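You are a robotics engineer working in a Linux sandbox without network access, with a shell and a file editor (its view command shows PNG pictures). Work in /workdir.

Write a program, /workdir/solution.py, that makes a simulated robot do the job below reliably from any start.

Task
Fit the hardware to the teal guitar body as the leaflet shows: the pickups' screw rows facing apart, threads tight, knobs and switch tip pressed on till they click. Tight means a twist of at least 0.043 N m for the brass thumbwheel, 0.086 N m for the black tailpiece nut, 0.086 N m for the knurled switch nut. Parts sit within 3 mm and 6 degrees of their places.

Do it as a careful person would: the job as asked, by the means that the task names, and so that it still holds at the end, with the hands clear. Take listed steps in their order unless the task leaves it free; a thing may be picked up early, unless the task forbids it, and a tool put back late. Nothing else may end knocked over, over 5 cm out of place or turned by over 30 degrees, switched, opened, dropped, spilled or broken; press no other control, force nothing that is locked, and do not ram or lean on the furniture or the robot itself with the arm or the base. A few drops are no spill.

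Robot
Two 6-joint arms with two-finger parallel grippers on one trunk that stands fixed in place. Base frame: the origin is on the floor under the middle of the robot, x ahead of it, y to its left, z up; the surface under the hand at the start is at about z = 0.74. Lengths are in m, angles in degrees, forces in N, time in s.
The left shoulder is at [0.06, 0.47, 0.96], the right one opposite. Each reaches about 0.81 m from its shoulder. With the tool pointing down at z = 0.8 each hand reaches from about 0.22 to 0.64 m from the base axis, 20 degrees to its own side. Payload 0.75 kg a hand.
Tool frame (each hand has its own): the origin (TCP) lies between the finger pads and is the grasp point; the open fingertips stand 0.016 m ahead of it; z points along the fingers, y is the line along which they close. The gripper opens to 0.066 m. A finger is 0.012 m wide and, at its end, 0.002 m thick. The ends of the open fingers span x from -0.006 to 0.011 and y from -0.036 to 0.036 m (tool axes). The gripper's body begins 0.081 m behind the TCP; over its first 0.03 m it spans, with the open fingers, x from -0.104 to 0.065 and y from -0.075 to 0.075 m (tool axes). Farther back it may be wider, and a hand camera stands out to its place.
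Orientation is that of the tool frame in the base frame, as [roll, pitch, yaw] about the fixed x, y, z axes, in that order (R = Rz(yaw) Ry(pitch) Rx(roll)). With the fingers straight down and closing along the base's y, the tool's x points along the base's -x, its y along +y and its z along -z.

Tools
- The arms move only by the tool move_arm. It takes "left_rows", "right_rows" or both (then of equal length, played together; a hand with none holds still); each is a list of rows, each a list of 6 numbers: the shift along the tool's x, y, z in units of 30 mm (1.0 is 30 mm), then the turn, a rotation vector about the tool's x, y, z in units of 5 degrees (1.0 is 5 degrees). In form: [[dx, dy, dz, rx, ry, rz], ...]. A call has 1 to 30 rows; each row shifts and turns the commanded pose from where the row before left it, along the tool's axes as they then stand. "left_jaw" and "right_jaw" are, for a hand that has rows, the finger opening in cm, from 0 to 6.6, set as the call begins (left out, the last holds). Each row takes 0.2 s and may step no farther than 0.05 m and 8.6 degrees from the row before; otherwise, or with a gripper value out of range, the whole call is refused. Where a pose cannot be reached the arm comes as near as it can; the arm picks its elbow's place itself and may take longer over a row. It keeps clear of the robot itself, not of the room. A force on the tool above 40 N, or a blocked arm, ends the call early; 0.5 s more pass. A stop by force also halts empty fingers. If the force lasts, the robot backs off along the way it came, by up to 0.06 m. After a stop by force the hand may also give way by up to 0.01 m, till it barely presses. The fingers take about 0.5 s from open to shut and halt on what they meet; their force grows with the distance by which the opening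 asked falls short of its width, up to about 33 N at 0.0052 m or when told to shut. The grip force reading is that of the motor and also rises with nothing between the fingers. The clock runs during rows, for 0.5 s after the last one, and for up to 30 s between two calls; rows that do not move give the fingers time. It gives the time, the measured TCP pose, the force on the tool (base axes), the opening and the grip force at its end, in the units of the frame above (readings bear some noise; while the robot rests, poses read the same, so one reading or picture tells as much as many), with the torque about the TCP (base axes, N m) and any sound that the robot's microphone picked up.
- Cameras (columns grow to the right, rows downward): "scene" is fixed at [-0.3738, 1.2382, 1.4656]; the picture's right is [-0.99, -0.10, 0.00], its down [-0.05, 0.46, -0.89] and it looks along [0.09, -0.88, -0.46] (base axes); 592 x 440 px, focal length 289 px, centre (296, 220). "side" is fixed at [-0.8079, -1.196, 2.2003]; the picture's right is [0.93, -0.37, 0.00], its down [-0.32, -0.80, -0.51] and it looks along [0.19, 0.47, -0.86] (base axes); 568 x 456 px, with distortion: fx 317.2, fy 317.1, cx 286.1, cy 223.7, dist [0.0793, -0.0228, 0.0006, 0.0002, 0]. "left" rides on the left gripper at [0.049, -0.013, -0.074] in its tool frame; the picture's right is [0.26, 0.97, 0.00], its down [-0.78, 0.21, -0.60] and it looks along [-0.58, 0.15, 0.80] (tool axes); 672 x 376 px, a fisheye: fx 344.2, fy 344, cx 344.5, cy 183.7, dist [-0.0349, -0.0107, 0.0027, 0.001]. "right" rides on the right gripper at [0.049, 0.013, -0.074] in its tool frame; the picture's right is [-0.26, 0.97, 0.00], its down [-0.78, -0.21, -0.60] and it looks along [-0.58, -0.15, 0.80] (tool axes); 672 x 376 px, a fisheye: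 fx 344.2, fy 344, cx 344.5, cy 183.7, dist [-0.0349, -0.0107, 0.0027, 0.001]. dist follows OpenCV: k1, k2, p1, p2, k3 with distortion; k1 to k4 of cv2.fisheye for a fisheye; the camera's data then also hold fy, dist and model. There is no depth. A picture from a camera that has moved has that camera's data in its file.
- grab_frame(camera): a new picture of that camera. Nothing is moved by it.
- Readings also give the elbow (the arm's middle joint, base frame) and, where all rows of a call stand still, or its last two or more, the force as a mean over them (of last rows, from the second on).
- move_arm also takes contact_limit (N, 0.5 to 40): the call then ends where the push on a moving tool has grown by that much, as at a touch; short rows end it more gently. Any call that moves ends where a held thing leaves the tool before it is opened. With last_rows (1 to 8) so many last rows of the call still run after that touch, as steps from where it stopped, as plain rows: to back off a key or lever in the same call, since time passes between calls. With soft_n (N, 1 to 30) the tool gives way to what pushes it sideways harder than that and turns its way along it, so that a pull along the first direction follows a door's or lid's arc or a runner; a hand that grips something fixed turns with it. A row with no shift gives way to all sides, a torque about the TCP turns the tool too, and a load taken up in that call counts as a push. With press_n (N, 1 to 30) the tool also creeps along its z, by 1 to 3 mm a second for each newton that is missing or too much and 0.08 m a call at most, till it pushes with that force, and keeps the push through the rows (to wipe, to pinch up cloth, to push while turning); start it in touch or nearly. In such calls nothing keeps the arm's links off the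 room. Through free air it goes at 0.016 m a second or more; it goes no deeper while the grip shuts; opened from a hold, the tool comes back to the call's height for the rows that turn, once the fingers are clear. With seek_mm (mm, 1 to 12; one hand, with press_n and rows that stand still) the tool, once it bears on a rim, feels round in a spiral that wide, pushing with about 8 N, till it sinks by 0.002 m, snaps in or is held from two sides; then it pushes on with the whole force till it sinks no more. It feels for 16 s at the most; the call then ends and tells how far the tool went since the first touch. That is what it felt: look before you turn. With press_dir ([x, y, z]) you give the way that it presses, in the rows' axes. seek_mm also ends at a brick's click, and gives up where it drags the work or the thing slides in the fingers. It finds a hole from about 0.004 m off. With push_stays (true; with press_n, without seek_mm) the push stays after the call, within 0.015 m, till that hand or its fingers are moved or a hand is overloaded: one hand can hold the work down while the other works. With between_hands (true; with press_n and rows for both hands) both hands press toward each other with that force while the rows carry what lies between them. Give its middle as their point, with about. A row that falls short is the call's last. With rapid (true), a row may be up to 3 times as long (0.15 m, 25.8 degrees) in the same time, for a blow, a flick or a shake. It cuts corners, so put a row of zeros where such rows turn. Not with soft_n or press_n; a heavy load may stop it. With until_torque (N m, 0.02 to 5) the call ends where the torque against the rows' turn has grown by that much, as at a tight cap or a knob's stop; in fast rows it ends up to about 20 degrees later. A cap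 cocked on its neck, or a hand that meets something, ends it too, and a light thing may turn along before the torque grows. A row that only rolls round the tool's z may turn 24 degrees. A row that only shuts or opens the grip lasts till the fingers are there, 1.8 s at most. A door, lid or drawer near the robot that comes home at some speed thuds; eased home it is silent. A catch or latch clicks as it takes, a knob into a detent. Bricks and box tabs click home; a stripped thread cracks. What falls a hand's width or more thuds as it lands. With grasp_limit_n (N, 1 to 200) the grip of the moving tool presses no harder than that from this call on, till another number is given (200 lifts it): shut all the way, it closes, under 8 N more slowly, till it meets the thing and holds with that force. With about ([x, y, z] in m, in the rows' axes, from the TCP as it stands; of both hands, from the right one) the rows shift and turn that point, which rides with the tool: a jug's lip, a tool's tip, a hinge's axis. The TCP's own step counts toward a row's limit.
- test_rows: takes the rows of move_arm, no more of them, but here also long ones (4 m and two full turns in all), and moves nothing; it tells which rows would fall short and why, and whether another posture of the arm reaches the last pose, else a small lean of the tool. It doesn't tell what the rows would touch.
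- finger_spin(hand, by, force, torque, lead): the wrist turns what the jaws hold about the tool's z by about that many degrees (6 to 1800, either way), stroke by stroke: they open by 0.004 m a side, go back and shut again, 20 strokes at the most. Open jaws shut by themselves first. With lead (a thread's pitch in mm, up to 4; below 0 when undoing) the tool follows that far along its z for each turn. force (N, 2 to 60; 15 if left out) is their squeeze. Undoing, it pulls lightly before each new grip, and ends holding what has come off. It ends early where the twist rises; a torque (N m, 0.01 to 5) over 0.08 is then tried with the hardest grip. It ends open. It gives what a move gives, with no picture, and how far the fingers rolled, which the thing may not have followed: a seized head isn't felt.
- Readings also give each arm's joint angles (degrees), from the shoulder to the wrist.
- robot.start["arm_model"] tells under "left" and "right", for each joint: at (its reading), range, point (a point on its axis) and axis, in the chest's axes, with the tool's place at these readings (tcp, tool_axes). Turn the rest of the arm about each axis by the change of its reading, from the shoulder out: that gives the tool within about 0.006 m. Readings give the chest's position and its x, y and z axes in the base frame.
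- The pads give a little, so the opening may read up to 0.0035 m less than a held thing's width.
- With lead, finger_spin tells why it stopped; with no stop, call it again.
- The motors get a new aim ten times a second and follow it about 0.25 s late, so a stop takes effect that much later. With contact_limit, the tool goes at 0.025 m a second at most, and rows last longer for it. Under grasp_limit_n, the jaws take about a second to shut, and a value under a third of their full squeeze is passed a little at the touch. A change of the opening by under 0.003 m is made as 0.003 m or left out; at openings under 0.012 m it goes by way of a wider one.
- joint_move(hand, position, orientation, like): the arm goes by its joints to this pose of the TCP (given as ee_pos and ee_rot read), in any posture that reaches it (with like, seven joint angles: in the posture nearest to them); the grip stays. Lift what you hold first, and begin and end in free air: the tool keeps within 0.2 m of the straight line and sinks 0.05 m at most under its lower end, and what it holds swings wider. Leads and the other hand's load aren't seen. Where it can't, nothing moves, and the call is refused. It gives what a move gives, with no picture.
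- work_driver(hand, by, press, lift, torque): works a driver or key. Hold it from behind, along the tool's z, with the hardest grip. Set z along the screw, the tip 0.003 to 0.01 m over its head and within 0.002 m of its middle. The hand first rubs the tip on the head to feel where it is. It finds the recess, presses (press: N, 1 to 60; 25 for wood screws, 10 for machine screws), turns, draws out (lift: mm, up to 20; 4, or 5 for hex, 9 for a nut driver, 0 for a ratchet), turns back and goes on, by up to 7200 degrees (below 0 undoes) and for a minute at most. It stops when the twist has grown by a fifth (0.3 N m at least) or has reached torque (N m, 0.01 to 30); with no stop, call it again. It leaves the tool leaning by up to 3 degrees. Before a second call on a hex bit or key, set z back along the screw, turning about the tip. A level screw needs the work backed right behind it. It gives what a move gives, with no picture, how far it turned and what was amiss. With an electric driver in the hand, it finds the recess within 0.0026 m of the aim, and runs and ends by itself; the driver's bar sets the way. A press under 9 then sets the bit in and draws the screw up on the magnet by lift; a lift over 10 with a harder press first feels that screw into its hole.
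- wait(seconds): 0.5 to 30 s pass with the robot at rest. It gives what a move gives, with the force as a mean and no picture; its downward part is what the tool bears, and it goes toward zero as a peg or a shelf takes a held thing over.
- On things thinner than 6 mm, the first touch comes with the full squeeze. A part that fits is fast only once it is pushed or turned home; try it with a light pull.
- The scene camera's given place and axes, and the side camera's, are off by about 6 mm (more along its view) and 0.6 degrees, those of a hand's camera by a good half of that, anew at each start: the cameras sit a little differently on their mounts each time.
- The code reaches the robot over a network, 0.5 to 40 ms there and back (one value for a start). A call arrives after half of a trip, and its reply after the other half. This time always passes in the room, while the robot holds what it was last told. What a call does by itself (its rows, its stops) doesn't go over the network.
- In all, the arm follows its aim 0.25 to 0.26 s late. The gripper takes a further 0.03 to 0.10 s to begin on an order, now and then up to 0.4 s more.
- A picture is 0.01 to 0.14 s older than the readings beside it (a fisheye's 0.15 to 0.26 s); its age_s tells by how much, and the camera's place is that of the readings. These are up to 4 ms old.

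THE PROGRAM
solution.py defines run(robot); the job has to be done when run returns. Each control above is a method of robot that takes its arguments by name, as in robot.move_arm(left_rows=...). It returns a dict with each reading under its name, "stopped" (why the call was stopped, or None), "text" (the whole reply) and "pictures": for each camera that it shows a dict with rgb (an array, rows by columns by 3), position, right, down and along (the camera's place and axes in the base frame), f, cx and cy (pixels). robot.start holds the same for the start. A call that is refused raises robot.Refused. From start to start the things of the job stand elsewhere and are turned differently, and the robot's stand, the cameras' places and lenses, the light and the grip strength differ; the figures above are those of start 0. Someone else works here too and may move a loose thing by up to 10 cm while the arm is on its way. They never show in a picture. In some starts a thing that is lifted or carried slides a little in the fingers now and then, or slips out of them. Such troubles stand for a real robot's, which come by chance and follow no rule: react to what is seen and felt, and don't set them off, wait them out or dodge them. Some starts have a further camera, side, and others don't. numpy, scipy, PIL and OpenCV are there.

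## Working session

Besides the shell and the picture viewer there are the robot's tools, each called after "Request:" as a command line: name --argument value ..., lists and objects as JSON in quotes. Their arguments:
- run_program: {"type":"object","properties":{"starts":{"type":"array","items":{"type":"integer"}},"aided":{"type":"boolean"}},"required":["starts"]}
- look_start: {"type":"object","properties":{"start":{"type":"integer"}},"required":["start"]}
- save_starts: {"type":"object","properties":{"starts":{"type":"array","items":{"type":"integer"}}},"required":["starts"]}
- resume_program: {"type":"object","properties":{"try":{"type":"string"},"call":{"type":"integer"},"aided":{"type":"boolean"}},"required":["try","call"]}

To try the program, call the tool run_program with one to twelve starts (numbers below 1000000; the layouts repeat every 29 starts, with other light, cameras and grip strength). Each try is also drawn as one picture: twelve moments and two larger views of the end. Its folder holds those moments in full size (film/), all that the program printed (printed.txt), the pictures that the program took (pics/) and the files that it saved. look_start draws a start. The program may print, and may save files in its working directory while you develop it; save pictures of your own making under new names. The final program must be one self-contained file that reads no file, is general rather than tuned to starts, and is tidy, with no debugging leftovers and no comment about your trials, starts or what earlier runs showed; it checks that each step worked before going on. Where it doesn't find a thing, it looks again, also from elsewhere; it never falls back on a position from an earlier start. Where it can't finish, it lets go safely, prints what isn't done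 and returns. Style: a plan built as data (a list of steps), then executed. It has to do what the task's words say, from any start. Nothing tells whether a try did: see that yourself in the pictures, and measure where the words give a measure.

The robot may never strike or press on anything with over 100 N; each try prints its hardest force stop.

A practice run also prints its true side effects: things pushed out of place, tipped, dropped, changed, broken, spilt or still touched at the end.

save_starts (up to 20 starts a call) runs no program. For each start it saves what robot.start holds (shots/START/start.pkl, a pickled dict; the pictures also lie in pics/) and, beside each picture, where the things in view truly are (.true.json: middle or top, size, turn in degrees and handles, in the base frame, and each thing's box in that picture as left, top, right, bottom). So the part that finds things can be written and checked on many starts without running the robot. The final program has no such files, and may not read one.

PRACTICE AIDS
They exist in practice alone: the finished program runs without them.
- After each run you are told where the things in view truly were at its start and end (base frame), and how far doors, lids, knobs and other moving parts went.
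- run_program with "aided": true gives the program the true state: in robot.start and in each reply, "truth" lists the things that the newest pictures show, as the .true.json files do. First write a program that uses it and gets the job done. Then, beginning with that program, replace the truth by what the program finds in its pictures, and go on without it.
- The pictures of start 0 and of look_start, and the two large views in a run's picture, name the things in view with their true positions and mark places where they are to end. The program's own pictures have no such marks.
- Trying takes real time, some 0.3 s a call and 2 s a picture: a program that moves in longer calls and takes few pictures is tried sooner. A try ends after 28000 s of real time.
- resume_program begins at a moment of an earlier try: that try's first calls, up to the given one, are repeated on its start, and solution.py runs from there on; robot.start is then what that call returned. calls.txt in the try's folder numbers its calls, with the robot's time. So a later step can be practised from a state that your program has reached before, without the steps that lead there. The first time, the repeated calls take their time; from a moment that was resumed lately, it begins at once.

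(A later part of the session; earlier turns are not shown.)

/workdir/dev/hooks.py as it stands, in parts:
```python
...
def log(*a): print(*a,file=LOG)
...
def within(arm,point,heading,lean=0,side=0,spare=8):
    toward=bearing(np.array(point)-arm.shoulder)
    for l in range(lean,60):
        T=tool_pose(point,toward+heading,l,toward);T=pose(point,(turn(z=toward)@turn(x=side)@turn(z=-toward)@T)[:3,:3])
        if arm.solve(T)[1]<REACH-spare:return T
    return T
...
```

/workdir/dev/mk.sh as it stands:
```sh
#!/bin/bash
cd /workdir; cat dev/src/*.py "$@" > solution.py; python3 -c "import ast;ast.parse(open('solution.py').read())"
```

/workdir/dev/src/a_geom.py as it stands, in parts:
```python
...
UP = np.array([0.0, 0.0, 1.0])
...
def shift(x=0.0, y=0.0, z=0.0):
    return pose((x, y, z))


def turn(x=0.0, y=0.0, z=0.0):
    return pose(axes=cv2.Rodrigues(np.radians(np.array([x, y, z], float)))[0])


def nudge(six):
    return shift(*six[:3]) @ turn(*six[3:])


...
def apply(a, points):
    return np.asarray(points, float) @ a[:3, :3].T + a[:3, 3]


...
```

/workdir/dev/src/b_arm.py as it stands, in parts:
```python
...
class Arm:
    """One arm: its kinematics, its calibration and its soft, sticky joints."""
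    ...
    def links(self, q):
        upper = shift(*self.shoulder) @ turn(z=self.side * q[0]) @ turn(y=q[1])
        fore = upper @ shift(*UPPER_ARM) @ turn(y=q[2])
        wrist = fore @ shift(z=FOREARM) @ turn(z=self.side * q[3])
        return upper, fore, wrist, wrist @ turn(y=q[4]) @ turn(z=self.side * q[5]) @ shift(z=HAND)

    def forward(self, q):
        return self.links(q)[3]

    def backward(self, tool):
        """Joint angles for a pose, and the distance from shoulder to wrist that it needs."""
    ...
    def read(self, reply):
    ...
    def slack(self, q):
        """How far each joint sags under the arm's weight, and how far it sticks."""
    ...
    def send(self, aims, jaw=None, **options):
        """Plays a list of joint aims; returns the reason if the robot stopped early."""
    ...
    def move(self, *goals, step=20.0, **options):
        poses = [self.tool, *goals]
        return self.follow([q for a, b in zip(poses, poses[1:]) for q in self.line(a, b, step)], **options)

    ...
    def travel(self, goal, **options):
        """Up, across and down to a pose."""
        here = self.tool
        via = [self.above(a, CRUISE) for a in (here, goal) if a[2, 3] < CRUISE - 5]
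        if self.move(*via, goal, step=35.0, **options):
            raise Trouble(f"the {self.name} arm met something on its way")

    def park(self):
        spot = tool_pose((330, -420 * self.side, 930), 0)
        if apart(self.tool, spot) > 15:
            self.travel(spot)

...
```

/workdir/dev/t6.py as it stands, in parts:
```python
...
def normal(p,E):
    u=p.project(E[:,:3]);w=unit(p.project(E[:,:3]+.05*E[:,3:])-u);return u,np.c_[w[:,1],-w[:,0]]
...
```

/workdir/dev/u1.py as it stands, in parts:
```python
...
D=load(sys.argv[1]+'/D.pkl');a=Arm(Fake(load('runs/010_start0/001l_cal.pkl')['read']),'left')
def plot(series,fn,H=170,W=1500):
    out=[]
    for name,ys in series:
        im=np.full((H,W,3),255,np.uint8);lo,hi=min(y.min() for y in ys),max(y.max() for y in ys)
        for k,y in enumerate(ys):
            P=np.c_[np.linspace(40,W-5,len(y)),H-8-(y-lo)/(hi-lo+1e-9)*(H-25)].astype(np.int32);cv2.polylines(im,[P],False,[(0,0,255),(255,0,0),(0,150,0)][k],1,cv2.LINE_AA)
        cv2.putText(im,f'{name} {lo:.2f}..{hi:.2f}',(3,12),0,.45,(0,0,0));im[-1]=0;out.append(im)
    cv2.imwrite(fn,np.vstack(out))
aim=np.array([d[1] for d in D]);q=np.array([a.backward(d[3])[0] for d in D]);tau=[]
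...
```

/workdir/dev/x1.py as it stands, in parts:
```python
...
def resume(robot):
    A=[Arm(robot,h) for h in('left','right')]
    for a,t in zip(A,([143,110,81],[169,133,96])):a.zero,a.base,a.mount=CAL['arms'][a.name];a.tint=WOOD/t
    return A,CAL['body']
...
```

View /workdir/pics/a.png

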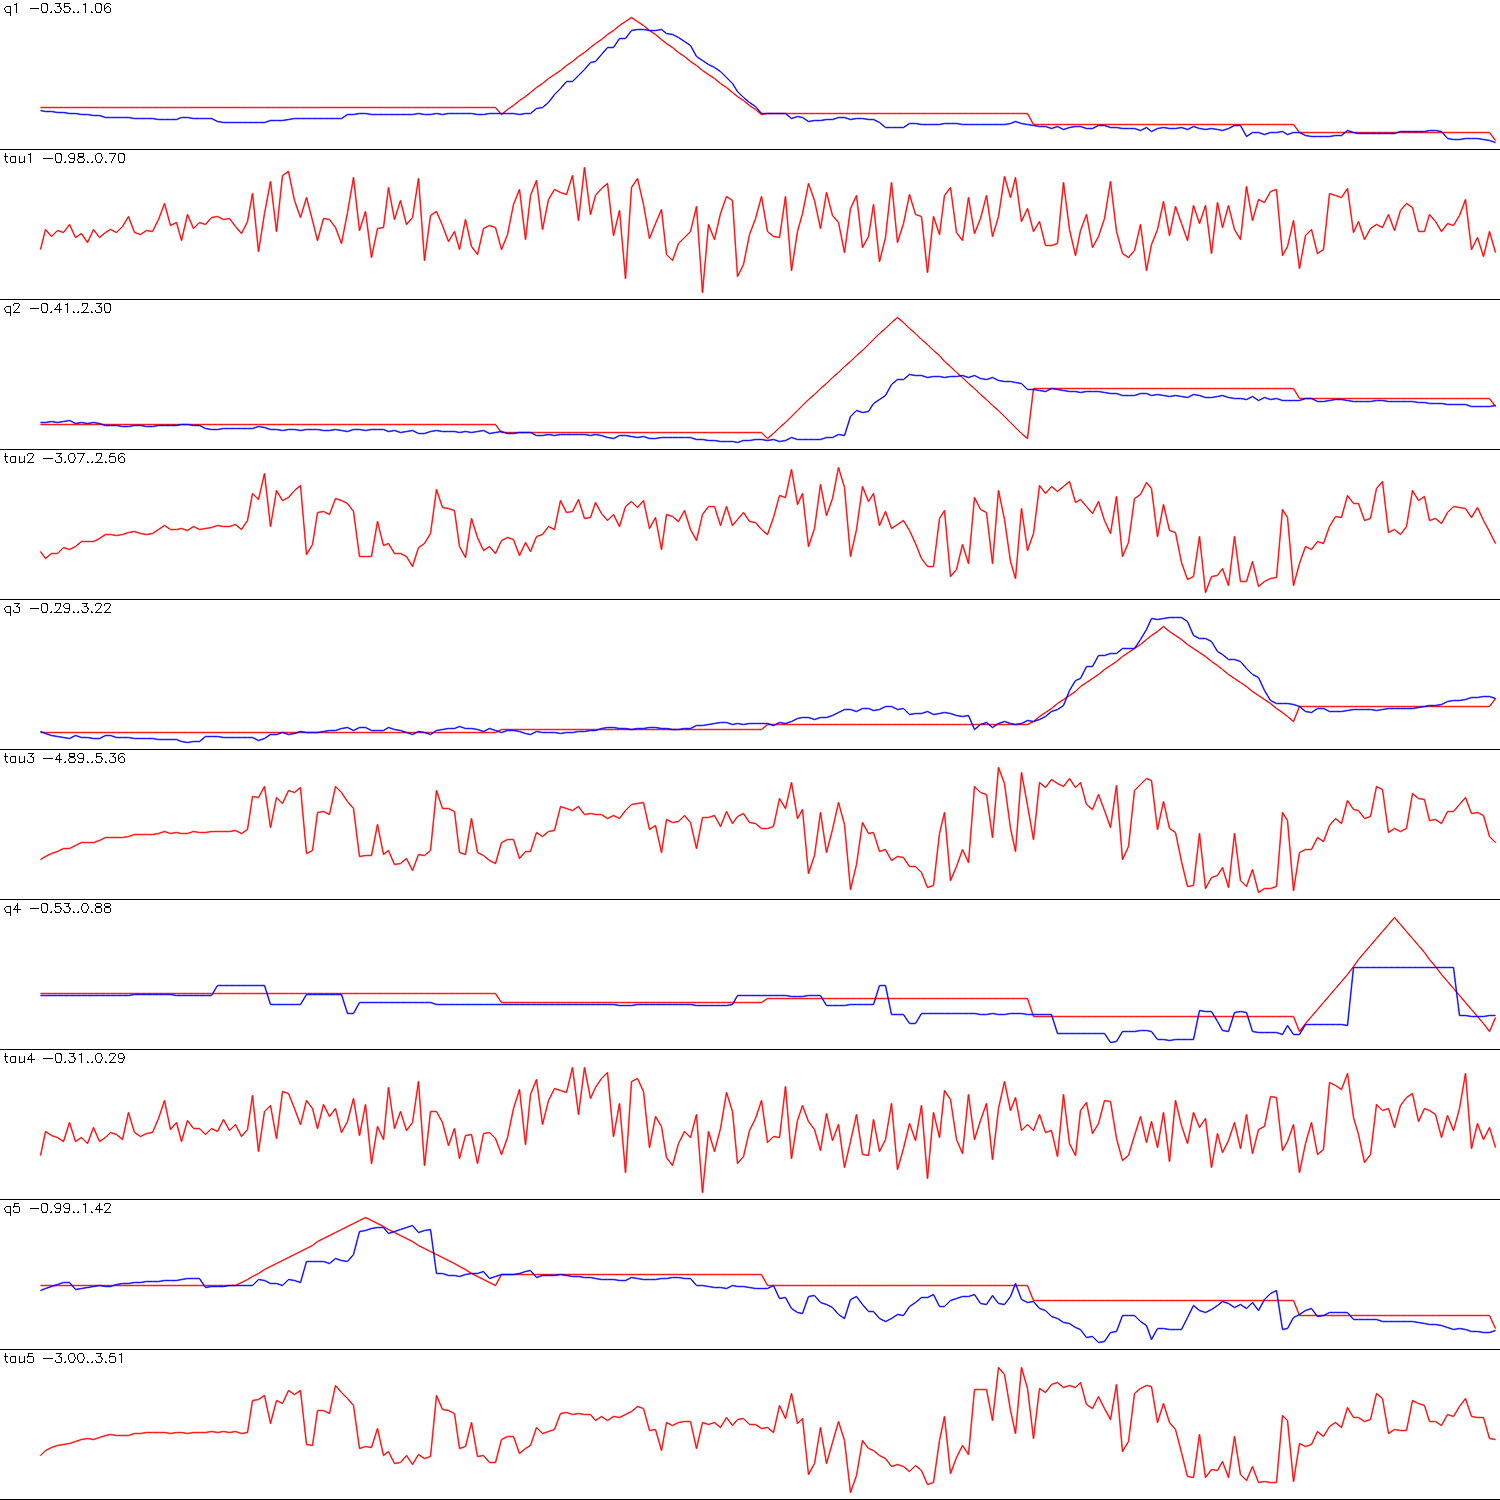

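```bash
cd /workdir; cat > dev/u2.py <<'E'
from u1 import *
Z=turn(z=47.64)[:3,:3]
for i in [*range(0,8),*range(30,60),*range(122,146)]:
    d=D[i];T=a.forward(d[1]+sag);r=d[4]
    print(i,d[0],(aim[i]+sag-q[0])[:5],np.array(r['left_joint angles'])[[0,1,3,4,5]],(q[i]-q[0])[:5],Z@(d[3][:3,3]-D[0][3][:3,3]),(Z@r['left_contact_force']).round(0),(Z@r['left_moment']).round(2))
E
python3 dev/u2.py runs/012_start0 | sed 's/  */ /g'
```

```text
[47.64 41.33 69.34 -1.74 68.05 1.09] (array([0. , 1.57, 0.36, 0.01, 0. , 0. ]), array([0.15, 1.19, 0.43, 0.15, 0.19, 0.16]))
0 c [ 0.04 -0.02 -0.03 0.02 0.1 ] [47.7 41.4 69.3 -1.7 68.1] [0. 0. 0. 0. 0.] [0. 0. 0.] [-7. -1. -1.] [ 0.06 -0.24 0.02]
1 zero [ 0.04 -0.02 -0.03 0.02 0.1 ] [47.6 41.3 69.3 -1.7 68.1] [-0.01 0. -0.04 -0. 0.04] [0.07 0.07 0.2 ] [-5. -0. -2.] [ 0.07 -0.2 0.01]
2 zero [ 0.04 -0.02 -0.03 0.02 0.1 ] [47.6 41.3 69.3 -1.7 68.1] [-0.01 0.02 -0.1 -0. 0.08] [0.21 0.08 0.3 ] [-4. -1. -2.] [ 0.07 -0.24 -0.01]
3 zero [ 0.04 -0.02 -0.03 0.02 0.1 ] [47.6 41.3 69.3 -1.7 68.1] [-0.02 0.02 -0.14 -0. 0.12] [0.28 0.15 0.5 ] [-5. -0. -1.] [ 0.04 -0.17 0.01]
4 zero [ 0.04 -0.02 -0.03 0.02 0.1 ] [47.6 41.3 69.2 -1.7 68.2] [-0.02 0.03 -0.17 -0. 0.15] [0.34 0.23 0.6 ] [-3. -1. -2.] [ 0.02 -0.18 0. ]
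5 zero [ 0.04 -0.02 -0.03 0.02 0.1 ] [47.6 41.3 69.2 -1.7 68.2] [-0.03 0.05 -0.19 0. 0.15] [0.41 0.3 0.5 ] [-4. 0. -2.] [ 0.07 -0.15 -0.01]
6 zero [ 0.04 -0.02 -0.03 0.02 0.1 ] [47.6 41.3 69.2 -1.7 68.2] [-0.03 -0. -0.12 -0. 0.02] [0.55 0.31 0.6 ] [-3. -0. -1.] [ 0.04 -0.17 -0.01]
7 zero [ 0.04 -0.02 -0.03 0.02 0.1 ] [47.6 41.3 69.2 -1.7 68.2] [-0.04 0. -0.15 -0. 0.05] [0.62 0.38 0.7 ] [-2. -1. -2.] [ 0.03 -0.15 -0.01]
30 wait [ 0.04 -0.02 -0.03 0.02 0.1 ] [47.5 41.3 69.1 -1.7 68.3] [-0.12 -0.13 -0.14 0.1 0.07] [0.74 0.81 1.9 ] [ 1. -1. 0.] [-0.03 -0.04 0.01]
31 wait [ 0.04 -0.02 -0.03 0.02 0.1 ] [47.5 41.3 69.1 -1.7 68.3] [-0.13 -0.12 -0.16 0.11 0.08] [0.81 0.89 1.9 ] [ 0. -0. -1.] [ 0.05 -0.05 0.01]
32 wait [ 0.04 -0.02 -0.03 0.02 0.1 ] [47.5 41.3 69.1 -1.7 68.3] [-0.13 -0.13 -0.17 0.11 0.1 ] [0.81 0.89 2. ] [ 1. 0. -1.] [ 0.01 -0.03 0.04]
33 wait [ 0.04 -0.02 -0.03 0.02 0.1 ] [47.5 41.2 69.1 -1.7 68.3] [-0.13 -0.13 -0.17 0.11 0.1 ] [0.81 0.89 2. ] [-0. -0. -1.] [ 0.04 -0.05 -0.02]
34 q5 [ 0.04 -0.02 -0.03 0.02 0.16] [47.5 41.2 69.1 -1.7 68.3] [-0.13 -0.13 -0.17 0.11 0.1 ] [0.81 0.89 2. ] [ 0. -0. -1.] [ 0.05 -0. 0.03]
35 q5 [ 0.04 -0.02 -0.03 0.02 0.22] [47.5 41.2 69.1 -1.7 68.3] [-0.13 -0.13 -0.17 0.11 0.1 ] [0.81 0.89 2. ] [ 0. -0. 0.] [-0.01 -0.01 -0.01]
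36 q5 [ 0.04 -0.02 -0.03 0.02 0.28] [47.5 41.2 69.1 -1.7 68.3] [-0.13 -0.13 -0.17 0.11 0.1 ] [0.81 0.89 2. ] [9. 1. 1.] [0.02 0.12 0.03]
37 q5 [ 0.04 -0.02 -0.03 0.02 0.34] [47.5 41.2 69.1 -1.7 68.3] [-0.13 -0.08 -0.24 0.11 0.22] [0.67 0.88 1.9 ] [10. -1. 0.] [0.02 0.14 0.03]
38 q5 [ 0.04 -0.02 -0.03 0.02 0.4 ] [47.5 41.2 69.1 -1.7 68.3] [-0.13 -0.11 -0.19 0.11 0.2 ] [0.53 0.87 1.9 ] [11. 0. 2.] [-0.01 0.17 -0.01]
39 q5 [ 0.04 -0.02 -0.03 0.02 0.46] [47.5 41.2 69.2 -1.8 68.3] [-0.11 -0.15 -0.09 -0.11 0.14] [0.29 1.36 1.8 ] [ 1. 1. -1.] [-0.08 -0.34 0. ]
40 q5 [ 0.04 -0.02 -0.03 0.02 0.52] [47.5 41.2 69.2 -1.8 68.3] [-0.11 -0.15 -0.09 -0.11 0.14] [0.29 1.36 1.8 ] [ 8. -0. 1.] [-0.07 -0.11 -0.05]
41 q5 [ 0.04 -0.02 -0.03 0.02 0.58] [47.5 41.2 69.2 -1.8 68.3] [-0.11 -0.17 -0.03 -0.11 0.1 ] [0.15 1.35 1.7 ] [7. 1. 0.] [-0.09 -0.14 -0.02]
42 q5 [ 0.04 -0.02 -0.03 0.02 0.64] [47.5 41.2 69.2 -1.8 68.3] [-0.1 -0.13 -0.08 -0.11 0.21] [-0.06 1.27 1.6 ] [11. 1. -0.] [-0.09 -0.03 0.03]
43 q5 [ 0.04 -0.02 -0.03 0.02 0.7 ] [47.5 41.2 69.2 -1.8 68.3] [-0.09 -0.15 -0.05 -0.11 0.2 ] [-0.13 1.2 1.6 ] [10. 1. 0.] [-0.08 -0.05 -0.04]
44 q5 [ 0.04 -0.02 -0.03 0.02 0.76] [47.6 41.2 69.3 -1.9 68.3] [-0.09 -0.16 0.01 -0.11 0.15] [-0.27 1.19 1.4 ] [12. 0. 1.] [-0.04 0.04 0.01]
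45 q5 [ 0.04 -0.02 -0.03 0.02 0.82] [47.6 41.2 69.3 -1.8 68.7] [-0.08 -0.14 -0.01 0.01 0.55] [-1.59 0.78 1.3 ] [-5. 0. -2.] [ 0.06 -0.42 0. ]
46 q5 [ 0.04 -0.02 -0.03 0.02 0.88] [47.6 41.2 69.3 -1.8 68.7] [-0.08 -0.15 -0.02 0.01 0.57] [-1.59 0.78 1.4 ] [-5. -0. -1.] [ 0.12 -0.37 -0.01]
47 q5 [ 0.04 -0.02 -0.03 0.02 0.94] [47.6 41.2 69.3 -1.8 68.7] [-0.08 -0.15 -0.02 0.01 0.57] [-1.59 0.78 1.4 ] [ 5. -1. -0.] [ 0.1 -0.13 0.02]
48 q5 [ 0.04 -0.02 -0.03 0.02 1. ] [47.6 41.2 69.3 -1.8 68.7] [-0.09 -0.16 0.01 0.01 0.55] [-1.67 0.84 1.4 ] [ 6. 0. -0.] [ 0.08 -0.14 -0.02]
49 q5 [ 0.04 -0.02 -0.03 0.02 1.06] [47.6 41.2 69.3 -1.8 68.7] [-0.08 -0.17 0.04 0.01 0.53] [-1.73 0.77 1.3 ] [ 5. 0. -0.] [ 0.03 -0.13 -0.02]
50 q5 [ 0.04 -0.02 -0.03 0.02 1.12] [47.6 41.2 69.4 -1.8 68.7] [-0.08 -0.14 0.03 0.01 0.61] [-2.02 0.76 1.1 ] [13. -0. -1.] [ 0.07 0.12 -0.02]
51 q5 [ 0.04 -0.02 -0.03 0.02 1.18] [47.6 41.2 69.4 -1.8 68.7] [-0.08 -0.16 0.09 0.01 0.57] [-2.16 0.75 1. ] [11. -0. -0.] [ 0.05 0.08 -0.01]
52 q5 [ 0.04 -0.02 -0.03 0.02 1.24] [47.6 41.2 69.4 -1.9 68.7] [-0.04 -0.18 0.12 -0.21 0.56] [-2.25 1.1 1. ] [ 8. 0. -1.] [-0.05 -0.25 -0.02]
53 q5 [ 0.04 -0.02 -0.03 0.02 1.3 ] [47.6 41.2 69.4 -1.9 68.7] [-0.04 -0.13 0.04 -0.2 0.7 ] [-2.39 1.09 1. ] [ 6. 1. -1.] [-0.08 -0.22 0.01]
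54 q5 [ 0.04 -0.02 -0.03 0.02 1.36] [47.6 41.2 69.4 -1.8 69.3] [-0.04 -0.15 0.11 -0.08 1.15] [-4.28 0.65 0.8 ] [-6. -0. -2.] [ 0.05 -0.38 -0.01]
55 q5 [ 0.04 -0.02 -0.03 0.02 1.42] [47.6 41.2 69.4 -1.8 69.3] [-0.04 -0.16 0.11 -0.08 1.16] [-4.28 0.65 0.9 ] [-5. 0. -2.] [ 0.1 -0.4 -0.03]
56 q5 [ 0.04 -0.02 -0.03 0.02 1.36] [47.6 41.2 69.4 -1.8 69.3] [-0.04 -0.14 0.05 -0.08 1.2 ] [-4.14 0.66 1. ] [-5. -1. -2.] [ 0.04 -0.39 -0.02]
57 q5 [ 0.04 -0.02 -0.03 0.02 1.3 ] [47.6 41.2 69.4 -1.8 69.3] [-0.04 -0.15 0.04 -0.08 1.21] [-4.14 0.66 1.1 ] [ 3. -0. 0.] [0.05 0.23 0.01]
58 q5 [ 0.04 -0.02 -0.03 0.02 1.24] [47.6 41.2 69.4 -1.8 69.3] [-0.04 -0.15 0.04 -0.08 1.21] [-4.14 0.66 1.1 ] [-5. -0. -1.] [-0. 0.01 -0.01]
59 q5 [ 0.04 -0.02 -0.03 0.02 1.18] [47.6 41.2 69.4 -1.8 69.3] [-0.04 -0.2 0.11 -0.09 1.09] [-3.99 0.67 1.2 ] [-4. 1. -1.] [ 0.06 0.02 -0.01]
122 q1 [-0.04 -0.22 0.05 -0.09 0.31] [47.6 41. 69.5 -1.8 68.2] [-0.03 -0.36 0.22 -0. 0.04] [-0.58 0.26 2.2 ] [ 2. 1. -1.] [0.02 0.1 0.01]
123 c [-0.03 -0.34 0.19 -0.03 0.09] [47.6 41. 69.5 -1.8 68.2] [-0.03 -0.38 0.24 -0. 0.04] [-0.65 0.32 2.3 ] [ 3. -0. -1.] [0.01 0.15 0.04]
124 q2 [-0.03 -0.22 0.19 -0.03 0.09] [47.6 41. 69.5 -1.8 68.2] [-0.03 -0.37 0.17 -0. 0.1 ] [-0.51 0.33 2.5 ] [ 2. -0. 1.] [ 0.02 0.25 -0.01]
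125 q2 [-0.03 -0.1 0.19 -0.03 0.09] [47.6 41. 69.5 -1.8 68. ] [-0.03 -0.4 0.26 -0.01 -0.15] [-0.01 0.28 2.4 ] [ 9. -0. 1.] [0.02 0.39 0.03]
126 q2 [-0.03 0.02 0.19 -0.03 0.09] [47.6 41. 69.6 -1.8 67.9] [-0.04 -0.38 0.23 -0.01 -0.14] [0.05 0.36 2.4 ] [6. 1. 2.] [0.06 0.39 0. ]
127 q2 [-0.03 0.14 0.19 -0.03 0.09] [47.6 41. 69.7 -1.8 67.7] [-0.09 -0.32 0.28 -0.01 -0.35] [0.38 0.87 1.6 ] [12. -1. 2.] [0.05 0.35 0.02]
128 q2 [-0.03 0.26 0.19 -0.03 0.09] [47.6 41. 69.7 -1.7 67.7] [-0.07 -0.35 0.38 -0.01 -0.42] [0.18 0.65 1.4 ] [ 2. -0. 1.] [ 0.06 -0.05 -0.03]
129 q2 [-0.03 0.38 0.19 -0.03 0.09] [47.6 41. 69.7 -1.7 67.7] [-0.07 -0.36 0.41 -0.02 -0.44] [0.11 0.71 1.3 ] [5. 0. 2.] [0.07 0.19 0.02]
130 q2 [-0.03 0.5 0.19 -0.03 0.09] [47.5 41. 69.7 -1.8 68. ] [-0.12 -0.36 0.39 -0. -0.13] [-0.9 1.09 1.4 ] [-12. 1. 0.] [-0.07 -0.39 0.03]
131 q2 [-0.03 0.62 0.19 -0.03 0.09] [47.5 41. 69.7 -1.8 68. ] [-0.11 -0.35 0.35 -0. -0.1 ] [-0.83 1.02 1.5 ] [-7. 0. 1.] [-0.07 0.08 0.01]
132 q2 [-0.03 0.74 0.19 -0.03 0.09] [47.5 41. 69.7 -1.8 67.9] [-0.11 -0.35 0.39 -0.01 -0.24] [-0.54 1.04 1.3 ] [ 4. -0. 3.] [-0.08 0.36 0.03]
133 q2 [-0.03 0.86 0.19 -0.03 0.09] [47.5 41. 69.7 -1.8 67.8] [-0.1 -0.31 0.39 -0.12 -0.27] [-0.48 1.25 1. ] [-7. 1. 2.] [-0.04 0.03 0. ]
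134 q2 [-0.03 0.98 0.19 -0.03 0.09] [47.5 41.1 69.7 -1.8 67.8] [-0.1 -0.33 0.45 -0.12 -0.32] [-0.62 1.25 0.8 ] [-1. 0. 3.] [-0.07 0.17 0.03]
135 q2 [-0.03 1.1 0.19 -0.03 0.09] [47.5 41.1 69.9 -1.8 67.6] [-0.07 -0.26 0.53 -0.12 -0.47] [-0.68 1.03 -0.2 ] [5. 0. 4.] [-0.03 0.37 -0.02]
136 q2 [-0.03 1.22 0.19 -0.03 0.09] [47.5 41.1 69.9 -1.8 67.6] [-0.08 -0.28 0.63 -0.12 -0.55] [-0.9 1.09 -0.5 ] [-1. -1. 4.] [-0.05 0.22 0.01]
137 q2 [-0.03 1.34 0.19 -0.03 0.09] [47.5 41.5 69.9 -1.8 67.9] [-0.09 0.14 0.63 -0.11 -0.17] [-3.1 1.2 -4.4] [-17. 0. 0.] [-0.03 -0.32 0.02]
138 q2 [-0.03 1.46 0.19 -0.03 0.09] [47.5 41.6 69.9 -1.8 68. ] [-0.09 0.26 0.56 -0.1 -0.12] [-3.17 1.13 -5.2 ] [-10. 0. 2.] [-0.01 0.11 0.02]
139 q2 [-0.03 1.58 0.19 -0.03 0.09] [47.5 41.6 69.9 -1.8 67.9] [-0.09 0.23 0.65 -0.11 -0.27] [-3.03 1.13 -5.3 ] [ 0. -1. 4.] [-0. 0.38 0.02]
140 q2 [-0.03 1.7 0.19 -0.03 0.09] [47.5 41.6 69.9 -1.8 67.8] [-0.1 0.25 0.66 -0.11 -0.4 ] [-2.68 1.22 -5.5 ] [-2. -1. 3.] [-0.02 0.41 0.06]
141 q2 [-0.03 1.82 0.19 -0.03 0.09] [47.5 41.8 69.9 -1.8 67.7] [-0.1 0.42 0.59 -0.11 -0.4 ] [-2.68 1.22 -6.7 ] [-2. 0. 4.] [-0.03 0.38 0.02]
142 q2 [-0.03 1.94 0.19 -0.03 0.09] [47.5 41.9 70. -1.7 67.5] [-0.13 0.52 0.62 0.11 -0.54] [-2.59 0.87 -7.8 ] [-7. -1. 1.] [ 0.08 -0.31 -0.04]
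143 q2 [-0.03 2.06 0.19 -0.03 0.09] [47.5 42. 70. -1.6 67.5] [-0.19 0.59 0.71 0.11 -0.6 ] [-3.04 1.42 -8.9 ] [-8. -1. 2.] [ 0.05 -0.26 -0.01]
144 q2 [-0.03 2.18 0.19 -0.03 0.09] [47.5 42.2 70. -2. 67.6] [-0.19 0.83 0.71 -0.21 -0.54] [ -3.79 2.37 -11.1 ] [-10. 1. 2.] [-0.04 -0.31 -0.02]
145 q2 [-0.03 2.3 0.19 -0.03 0.09] [47.5 42.3 70. -2. 67.7] [-0.19 0.94 0.63 -0.21 -0.47] [ -3.86 2.44 -11.7 ] [-8. -1. 2.] [-0.06 -0.08 0.01]
```

```bash
cd /workdir; cat > dev/u3.py <<'E'
from u1 import *
def torques(d,qq):
    up,fo,wr,T=a.links(qq);F=np.array(d[4].get('left_mean force',d[4]['left_contact_force']));M=np.array(d[4]['left_moment']);w=wr[:3,3]
    ax=[(a.shoulder,a.side*UP),(a.shoulder,up[:3,1]),(fo[:3,3],fo[:3,1]),(w,a.side*wr[:3,2]),(w,wr[:3,1]),(w,a.side*T[:3,2])]
    return -np.array([x@(M+np.cross((w-o)/1000,F)) for o,x in ax])
tau=np.array([torques(d,qq) for d,qq in zip(D,q)])
if __name__=='__main__':
  kp=np.array([3.5,3.5,3.5,.7,.7,.7])
  plot([s for j in range(5) for s in((f'q{j+1}',[aim[:,j]+sag[j]-q[0,j],q[:,j]-q[0,j]]),(f'tau{j+1}/kp, lag',[tau[:,j]/kp[j],aim[:,j]+sag[j]-q[:,j]]))],'pics/a.png',150)
E
python3 dev/u3.py runs/012_start0
```

```text
[47.64 41.33 69.34 -1.74 68.05  1.09] (array([0.  , 1.57, 0.36, 0.01, 0.  , 0.  ]), array([0.15, 1.19, 0.43, 0.15, 0.19, 0.16]))
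```

View /workdir/pics/a.png

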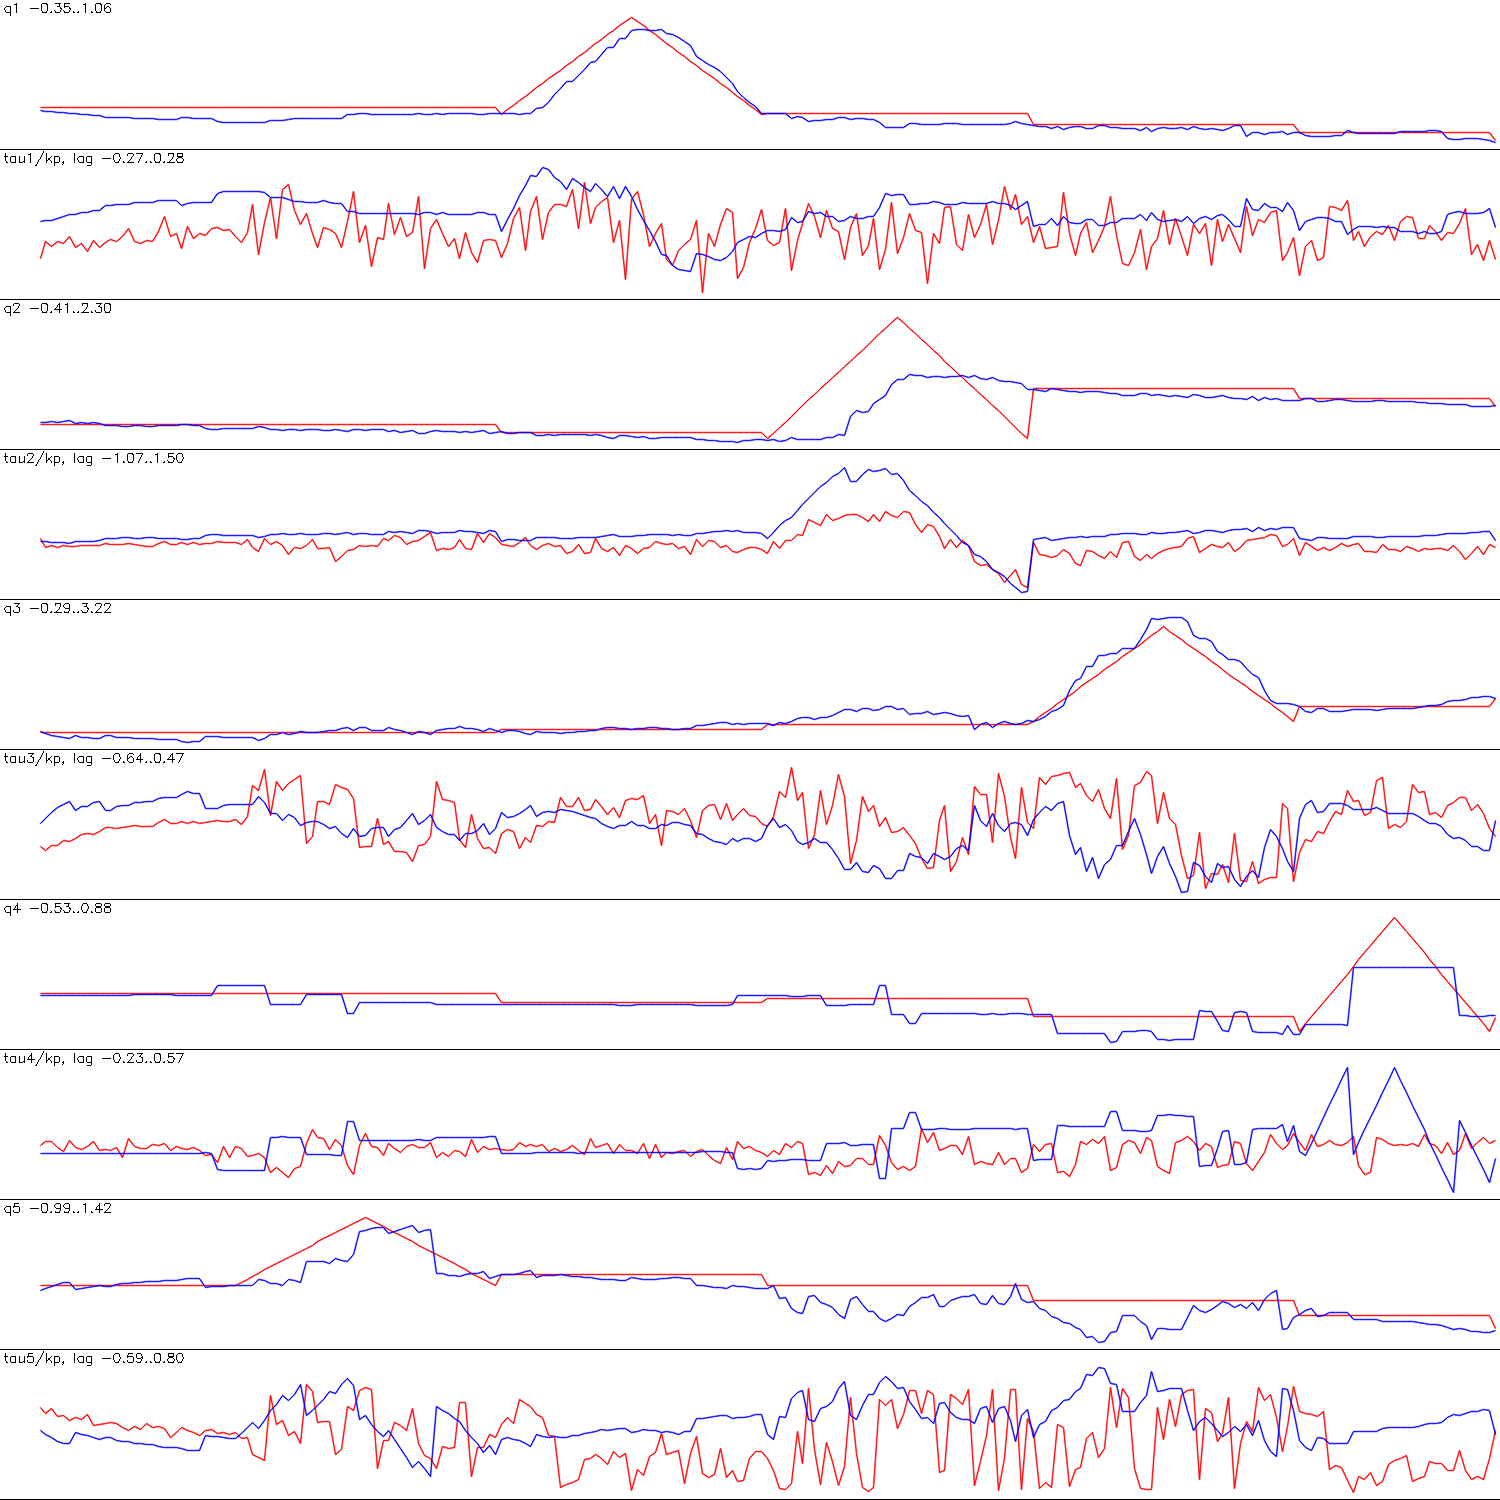

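```bash
cd /workdir; cat > dev/x2.py <<'E'
def run(robot):
    (L,R),body=resume(robot);a=L;D=[]
    a.move(within(a,[420,90,860],0));a.move(within(a,[420,90,840],0));a.aim=a.joints-a.slack(a.joints)[0]+a.sense*a.slack(a.joints)[1]
    def rec(tag):D.append((tag,a.aim.copy(),a.joints.copy(),a.reading.copy(),{k:v for k,v in a.reply.items() if k.startswith('left') or k=='t'}))
    a.send([a.joints-a.slack(a.joints)[0]]*2);rec('c')
    def jm(q):
        T=a.forward(q);a.aim=q
        try:a.read(robot.joint_move(hand='left',position=(T[:3,3]/1000).tolist(),orientation=Rotation.from_matrix(T[:3,:3]).as_euler('xyz',degrees=True).tolist(),like=np.insert(q,2,0).tolist()))
        except robot.Refused as e:log('refused',e)
    for st_,n in(([0,0,0,0,.06,0],20),([0,0,0,.06,0,0],14),([.15,0,0,0,0,0],20),([0,.15,0,0,0,0],14),([0,0,.5,0,0,0],22)):
        for sg in(1,-1):
            for i in range(n):a.send([a.backward(a.forward(a.aim)@nudge(np.array(st_)*sg))[0]]);rec(str(st_))
        a.send([a.joints-a.slack(a.joints)[0]]*2);rec('c')
    for j,s,n in((4,.08,10),(3,.08,8),(1,.25,10)):
        for sg in(1,-1):
            for i in range(n):jm(a.aim+np.eye(6)[j]*s*sg);rec(f'jm{j+1}')
    log(a.reply['text'])
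    pickle.dump(D,open('D.pkl','wb'))
E
dev/mk.sh dev/hooks.py dev/x1.py dev/x2.py
```

```text
(no output)
```

Request:
resume_program --try "010_start0" --call 37

```text
start 0: the program ran to its end; ended at 265 s after 244 calls; force stops 0; side effects: none; picture: runs/013_start0/film.png
truly, at the start (base frame, m): teal guitar body middle [0.447, 0.027, 0.776], turned -90.0 degrees; covered pickup middle [0.292, 0.309, 0.752], turned 105.0 degrees; cream pickup ring middle [0.463, 0.3, 0.744], turned -97.0 degrees; covered pickup middle [0.344, 0.398, 0.752], turned 30.0 degrees; cream pickup ring middle [0.47, 0.389, 0.744], turned -80.0 degrees; six-saddle bridge middle [0.551, 0.368, 0.747], turned -11.0 degrees; chrome tailpiece middle [0.614, 0.359, 0.747], turned 169.0 degrees; cream control panel middle [0.326, -0.385, 0.756], turned 45.0 degrees; output jack middle [0.644, -0.309, 0.753], turned -110.0 degrees; round switch plate middle [0.46, -0.433, 0.741], turned -93.0 degrees; black pickguard middle [0.573, -0.277, 0.749], turned -90.0 degrees; black tailpiece nut middle [0.424, -0.337, 0.747], turned -110.0 degrees; brass thumbwheel middle [0.509, -0.347, 0.744], turned -87.0 degrees; black tailpiece nut middle [0.687, -0.363, 0.747], turned 33.0 degrees; chrome dome knob middle [0.41, -0.264, 0.75], turned 108.0 degrees; chrome dome knob middle [0.624, -0.443, 0.75], turned -29.0 degrees
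truly, at the end (base frame, m): teal guitar body middle [0.447, 0.027, 0.776], turned -90.0 degrees; covered pickup middle [0.292, 0.309, 0.752], turned 105.0 degrees; cream pickup ring middle [0.463, 0.3, 0.744], turned -97.0 degrees; covered pickup middle [0.344, 0.398, 0.752], turned 30.0 degrees; cream pickup ring middle [0.47, 0.389, 0.744], turned -80.0 degrees; six-saddle bridge middle [0.551, 0.368, 0.747], turned -11.0 degrees; chrome tailpiece middle [0.614, 0.359, 0.747], turned 169.0 degrees; cream control panel middle [0.326, -0.385, 0.756], turned 45.0 degrees; output jack middle [0.644, -0.309, 0.753], turned -110.0 degrees; round switch plate middle [0.46, -0.433, 0.741], turned -93.0 degrees; black pickguard middle [0.573, -0.277, 0.749], turned -90.0 degrees; brass thumbwheel middle [0.569, -0.448, 0.744], turned -114.0 degrees; brass thumbwheel middle [0.509, -0.347, 0.744], turned -87.0 degrees; black tailpiece nut middle [0.687, -0.363, 0.747], turned 33.0 degrees; chrome dome knob middle [0.41, -0.264, 0.75], turned 108.0 degrees; chrome dome knob middle [0.624, -0.443, 0.75], turned -29.0 degrees
```

```bash
cd /workdir; tail -5 runs/013_start0/log.txt; tail -3 runs/013_start0/calls.txt; python3 dev/u3.py runs/013_start0
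```

```text
right_finger_force: 0.0
right_joint angles: [9.2, -10.6, 0.0, 127.1, 2.2, 64.7, 10.7]
right_elbow: [0.063, -0.469, 1.266]
chest position: [-0.0, -0.0001, 0.96]
chest axes: [[1.0, 0.0, 0.0], [0.0, 1.0, 0.0], [0.0, 0.0, 1.0]]
279 263.9 s joint_move
280 264.7 s joint_move
281 265.4 s joint_move
[47.63 41.33 69.34 -1.74 68.06  1.18] (array([0.  , 1.57, 0.36, 0.01, 0.  , 0.  ]), array([0.15, 1.19, 0.43, 0.15, 0.19, 0.16]))
```

View /workdir/pics/a.png

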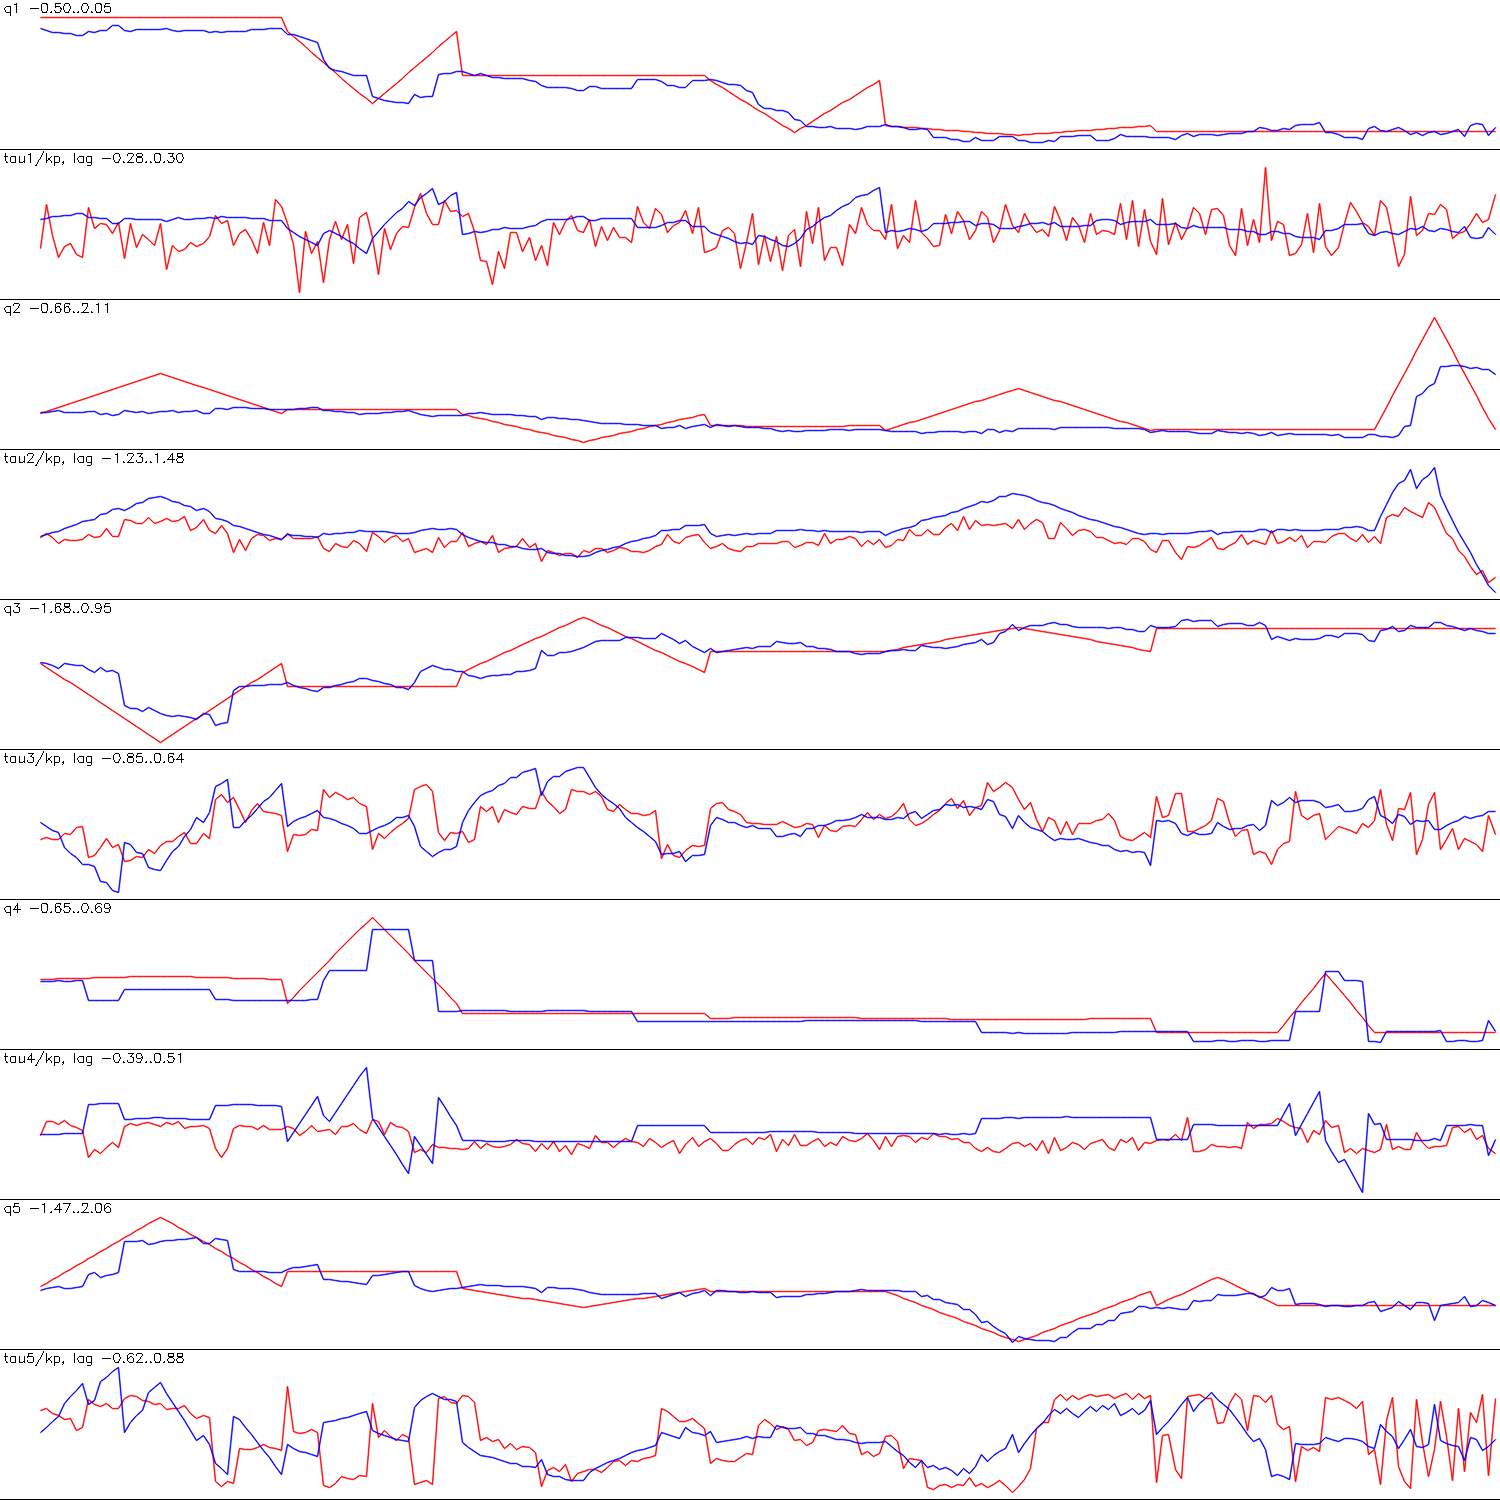

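```bash
cd /workdir; cat > dev/x2.py <<'E'
def run(robot):
    D=[];rng=np.random.default_rng(int(robot.start['left_ee_pos'][0]*1e4))
    A=[Arm(robot,h) for h in('left','right')]
    for a in A:a.park()
    for a in A:
        def rec(tag):D.append((tag,a.name,a.aim.copy(),a.reading.copy(),{k:v for k,v in a.reply.items() if k.startswith(a.name) or k=='t'}))
        for d,lean,z in((330,0,850),(480,0,840),(575,0,850),(660,30,850)):
            p=a.shoulder+apply(turn(z=a.side*rng.uniform(20,50)),[d,0,0]);p[2]=z+20;T=within(a,p,rng.uniform(-60,60),lean);a.travel(T);rec('start');drift=np.zeros(3)
            for i in range(26):
                v=rng.normal(size=3)*[1.3,1.3,2]+[0,0,(-2.2 if i<14 else 3.5)];n=rng.choice([1,2,3])
                if rng.random()<.15:v*=0
                a.send([a.backward(shift(*v*(k+1)/n)@a.forward(a.aim))[0] for k in range(n)]);rec('step')
        a.park()
    pickle.dump(D,open('D.pkl','wb'))
E
dev/mk.sh dev/hooks.py dev/x2.py
```

```text
(no output)
```

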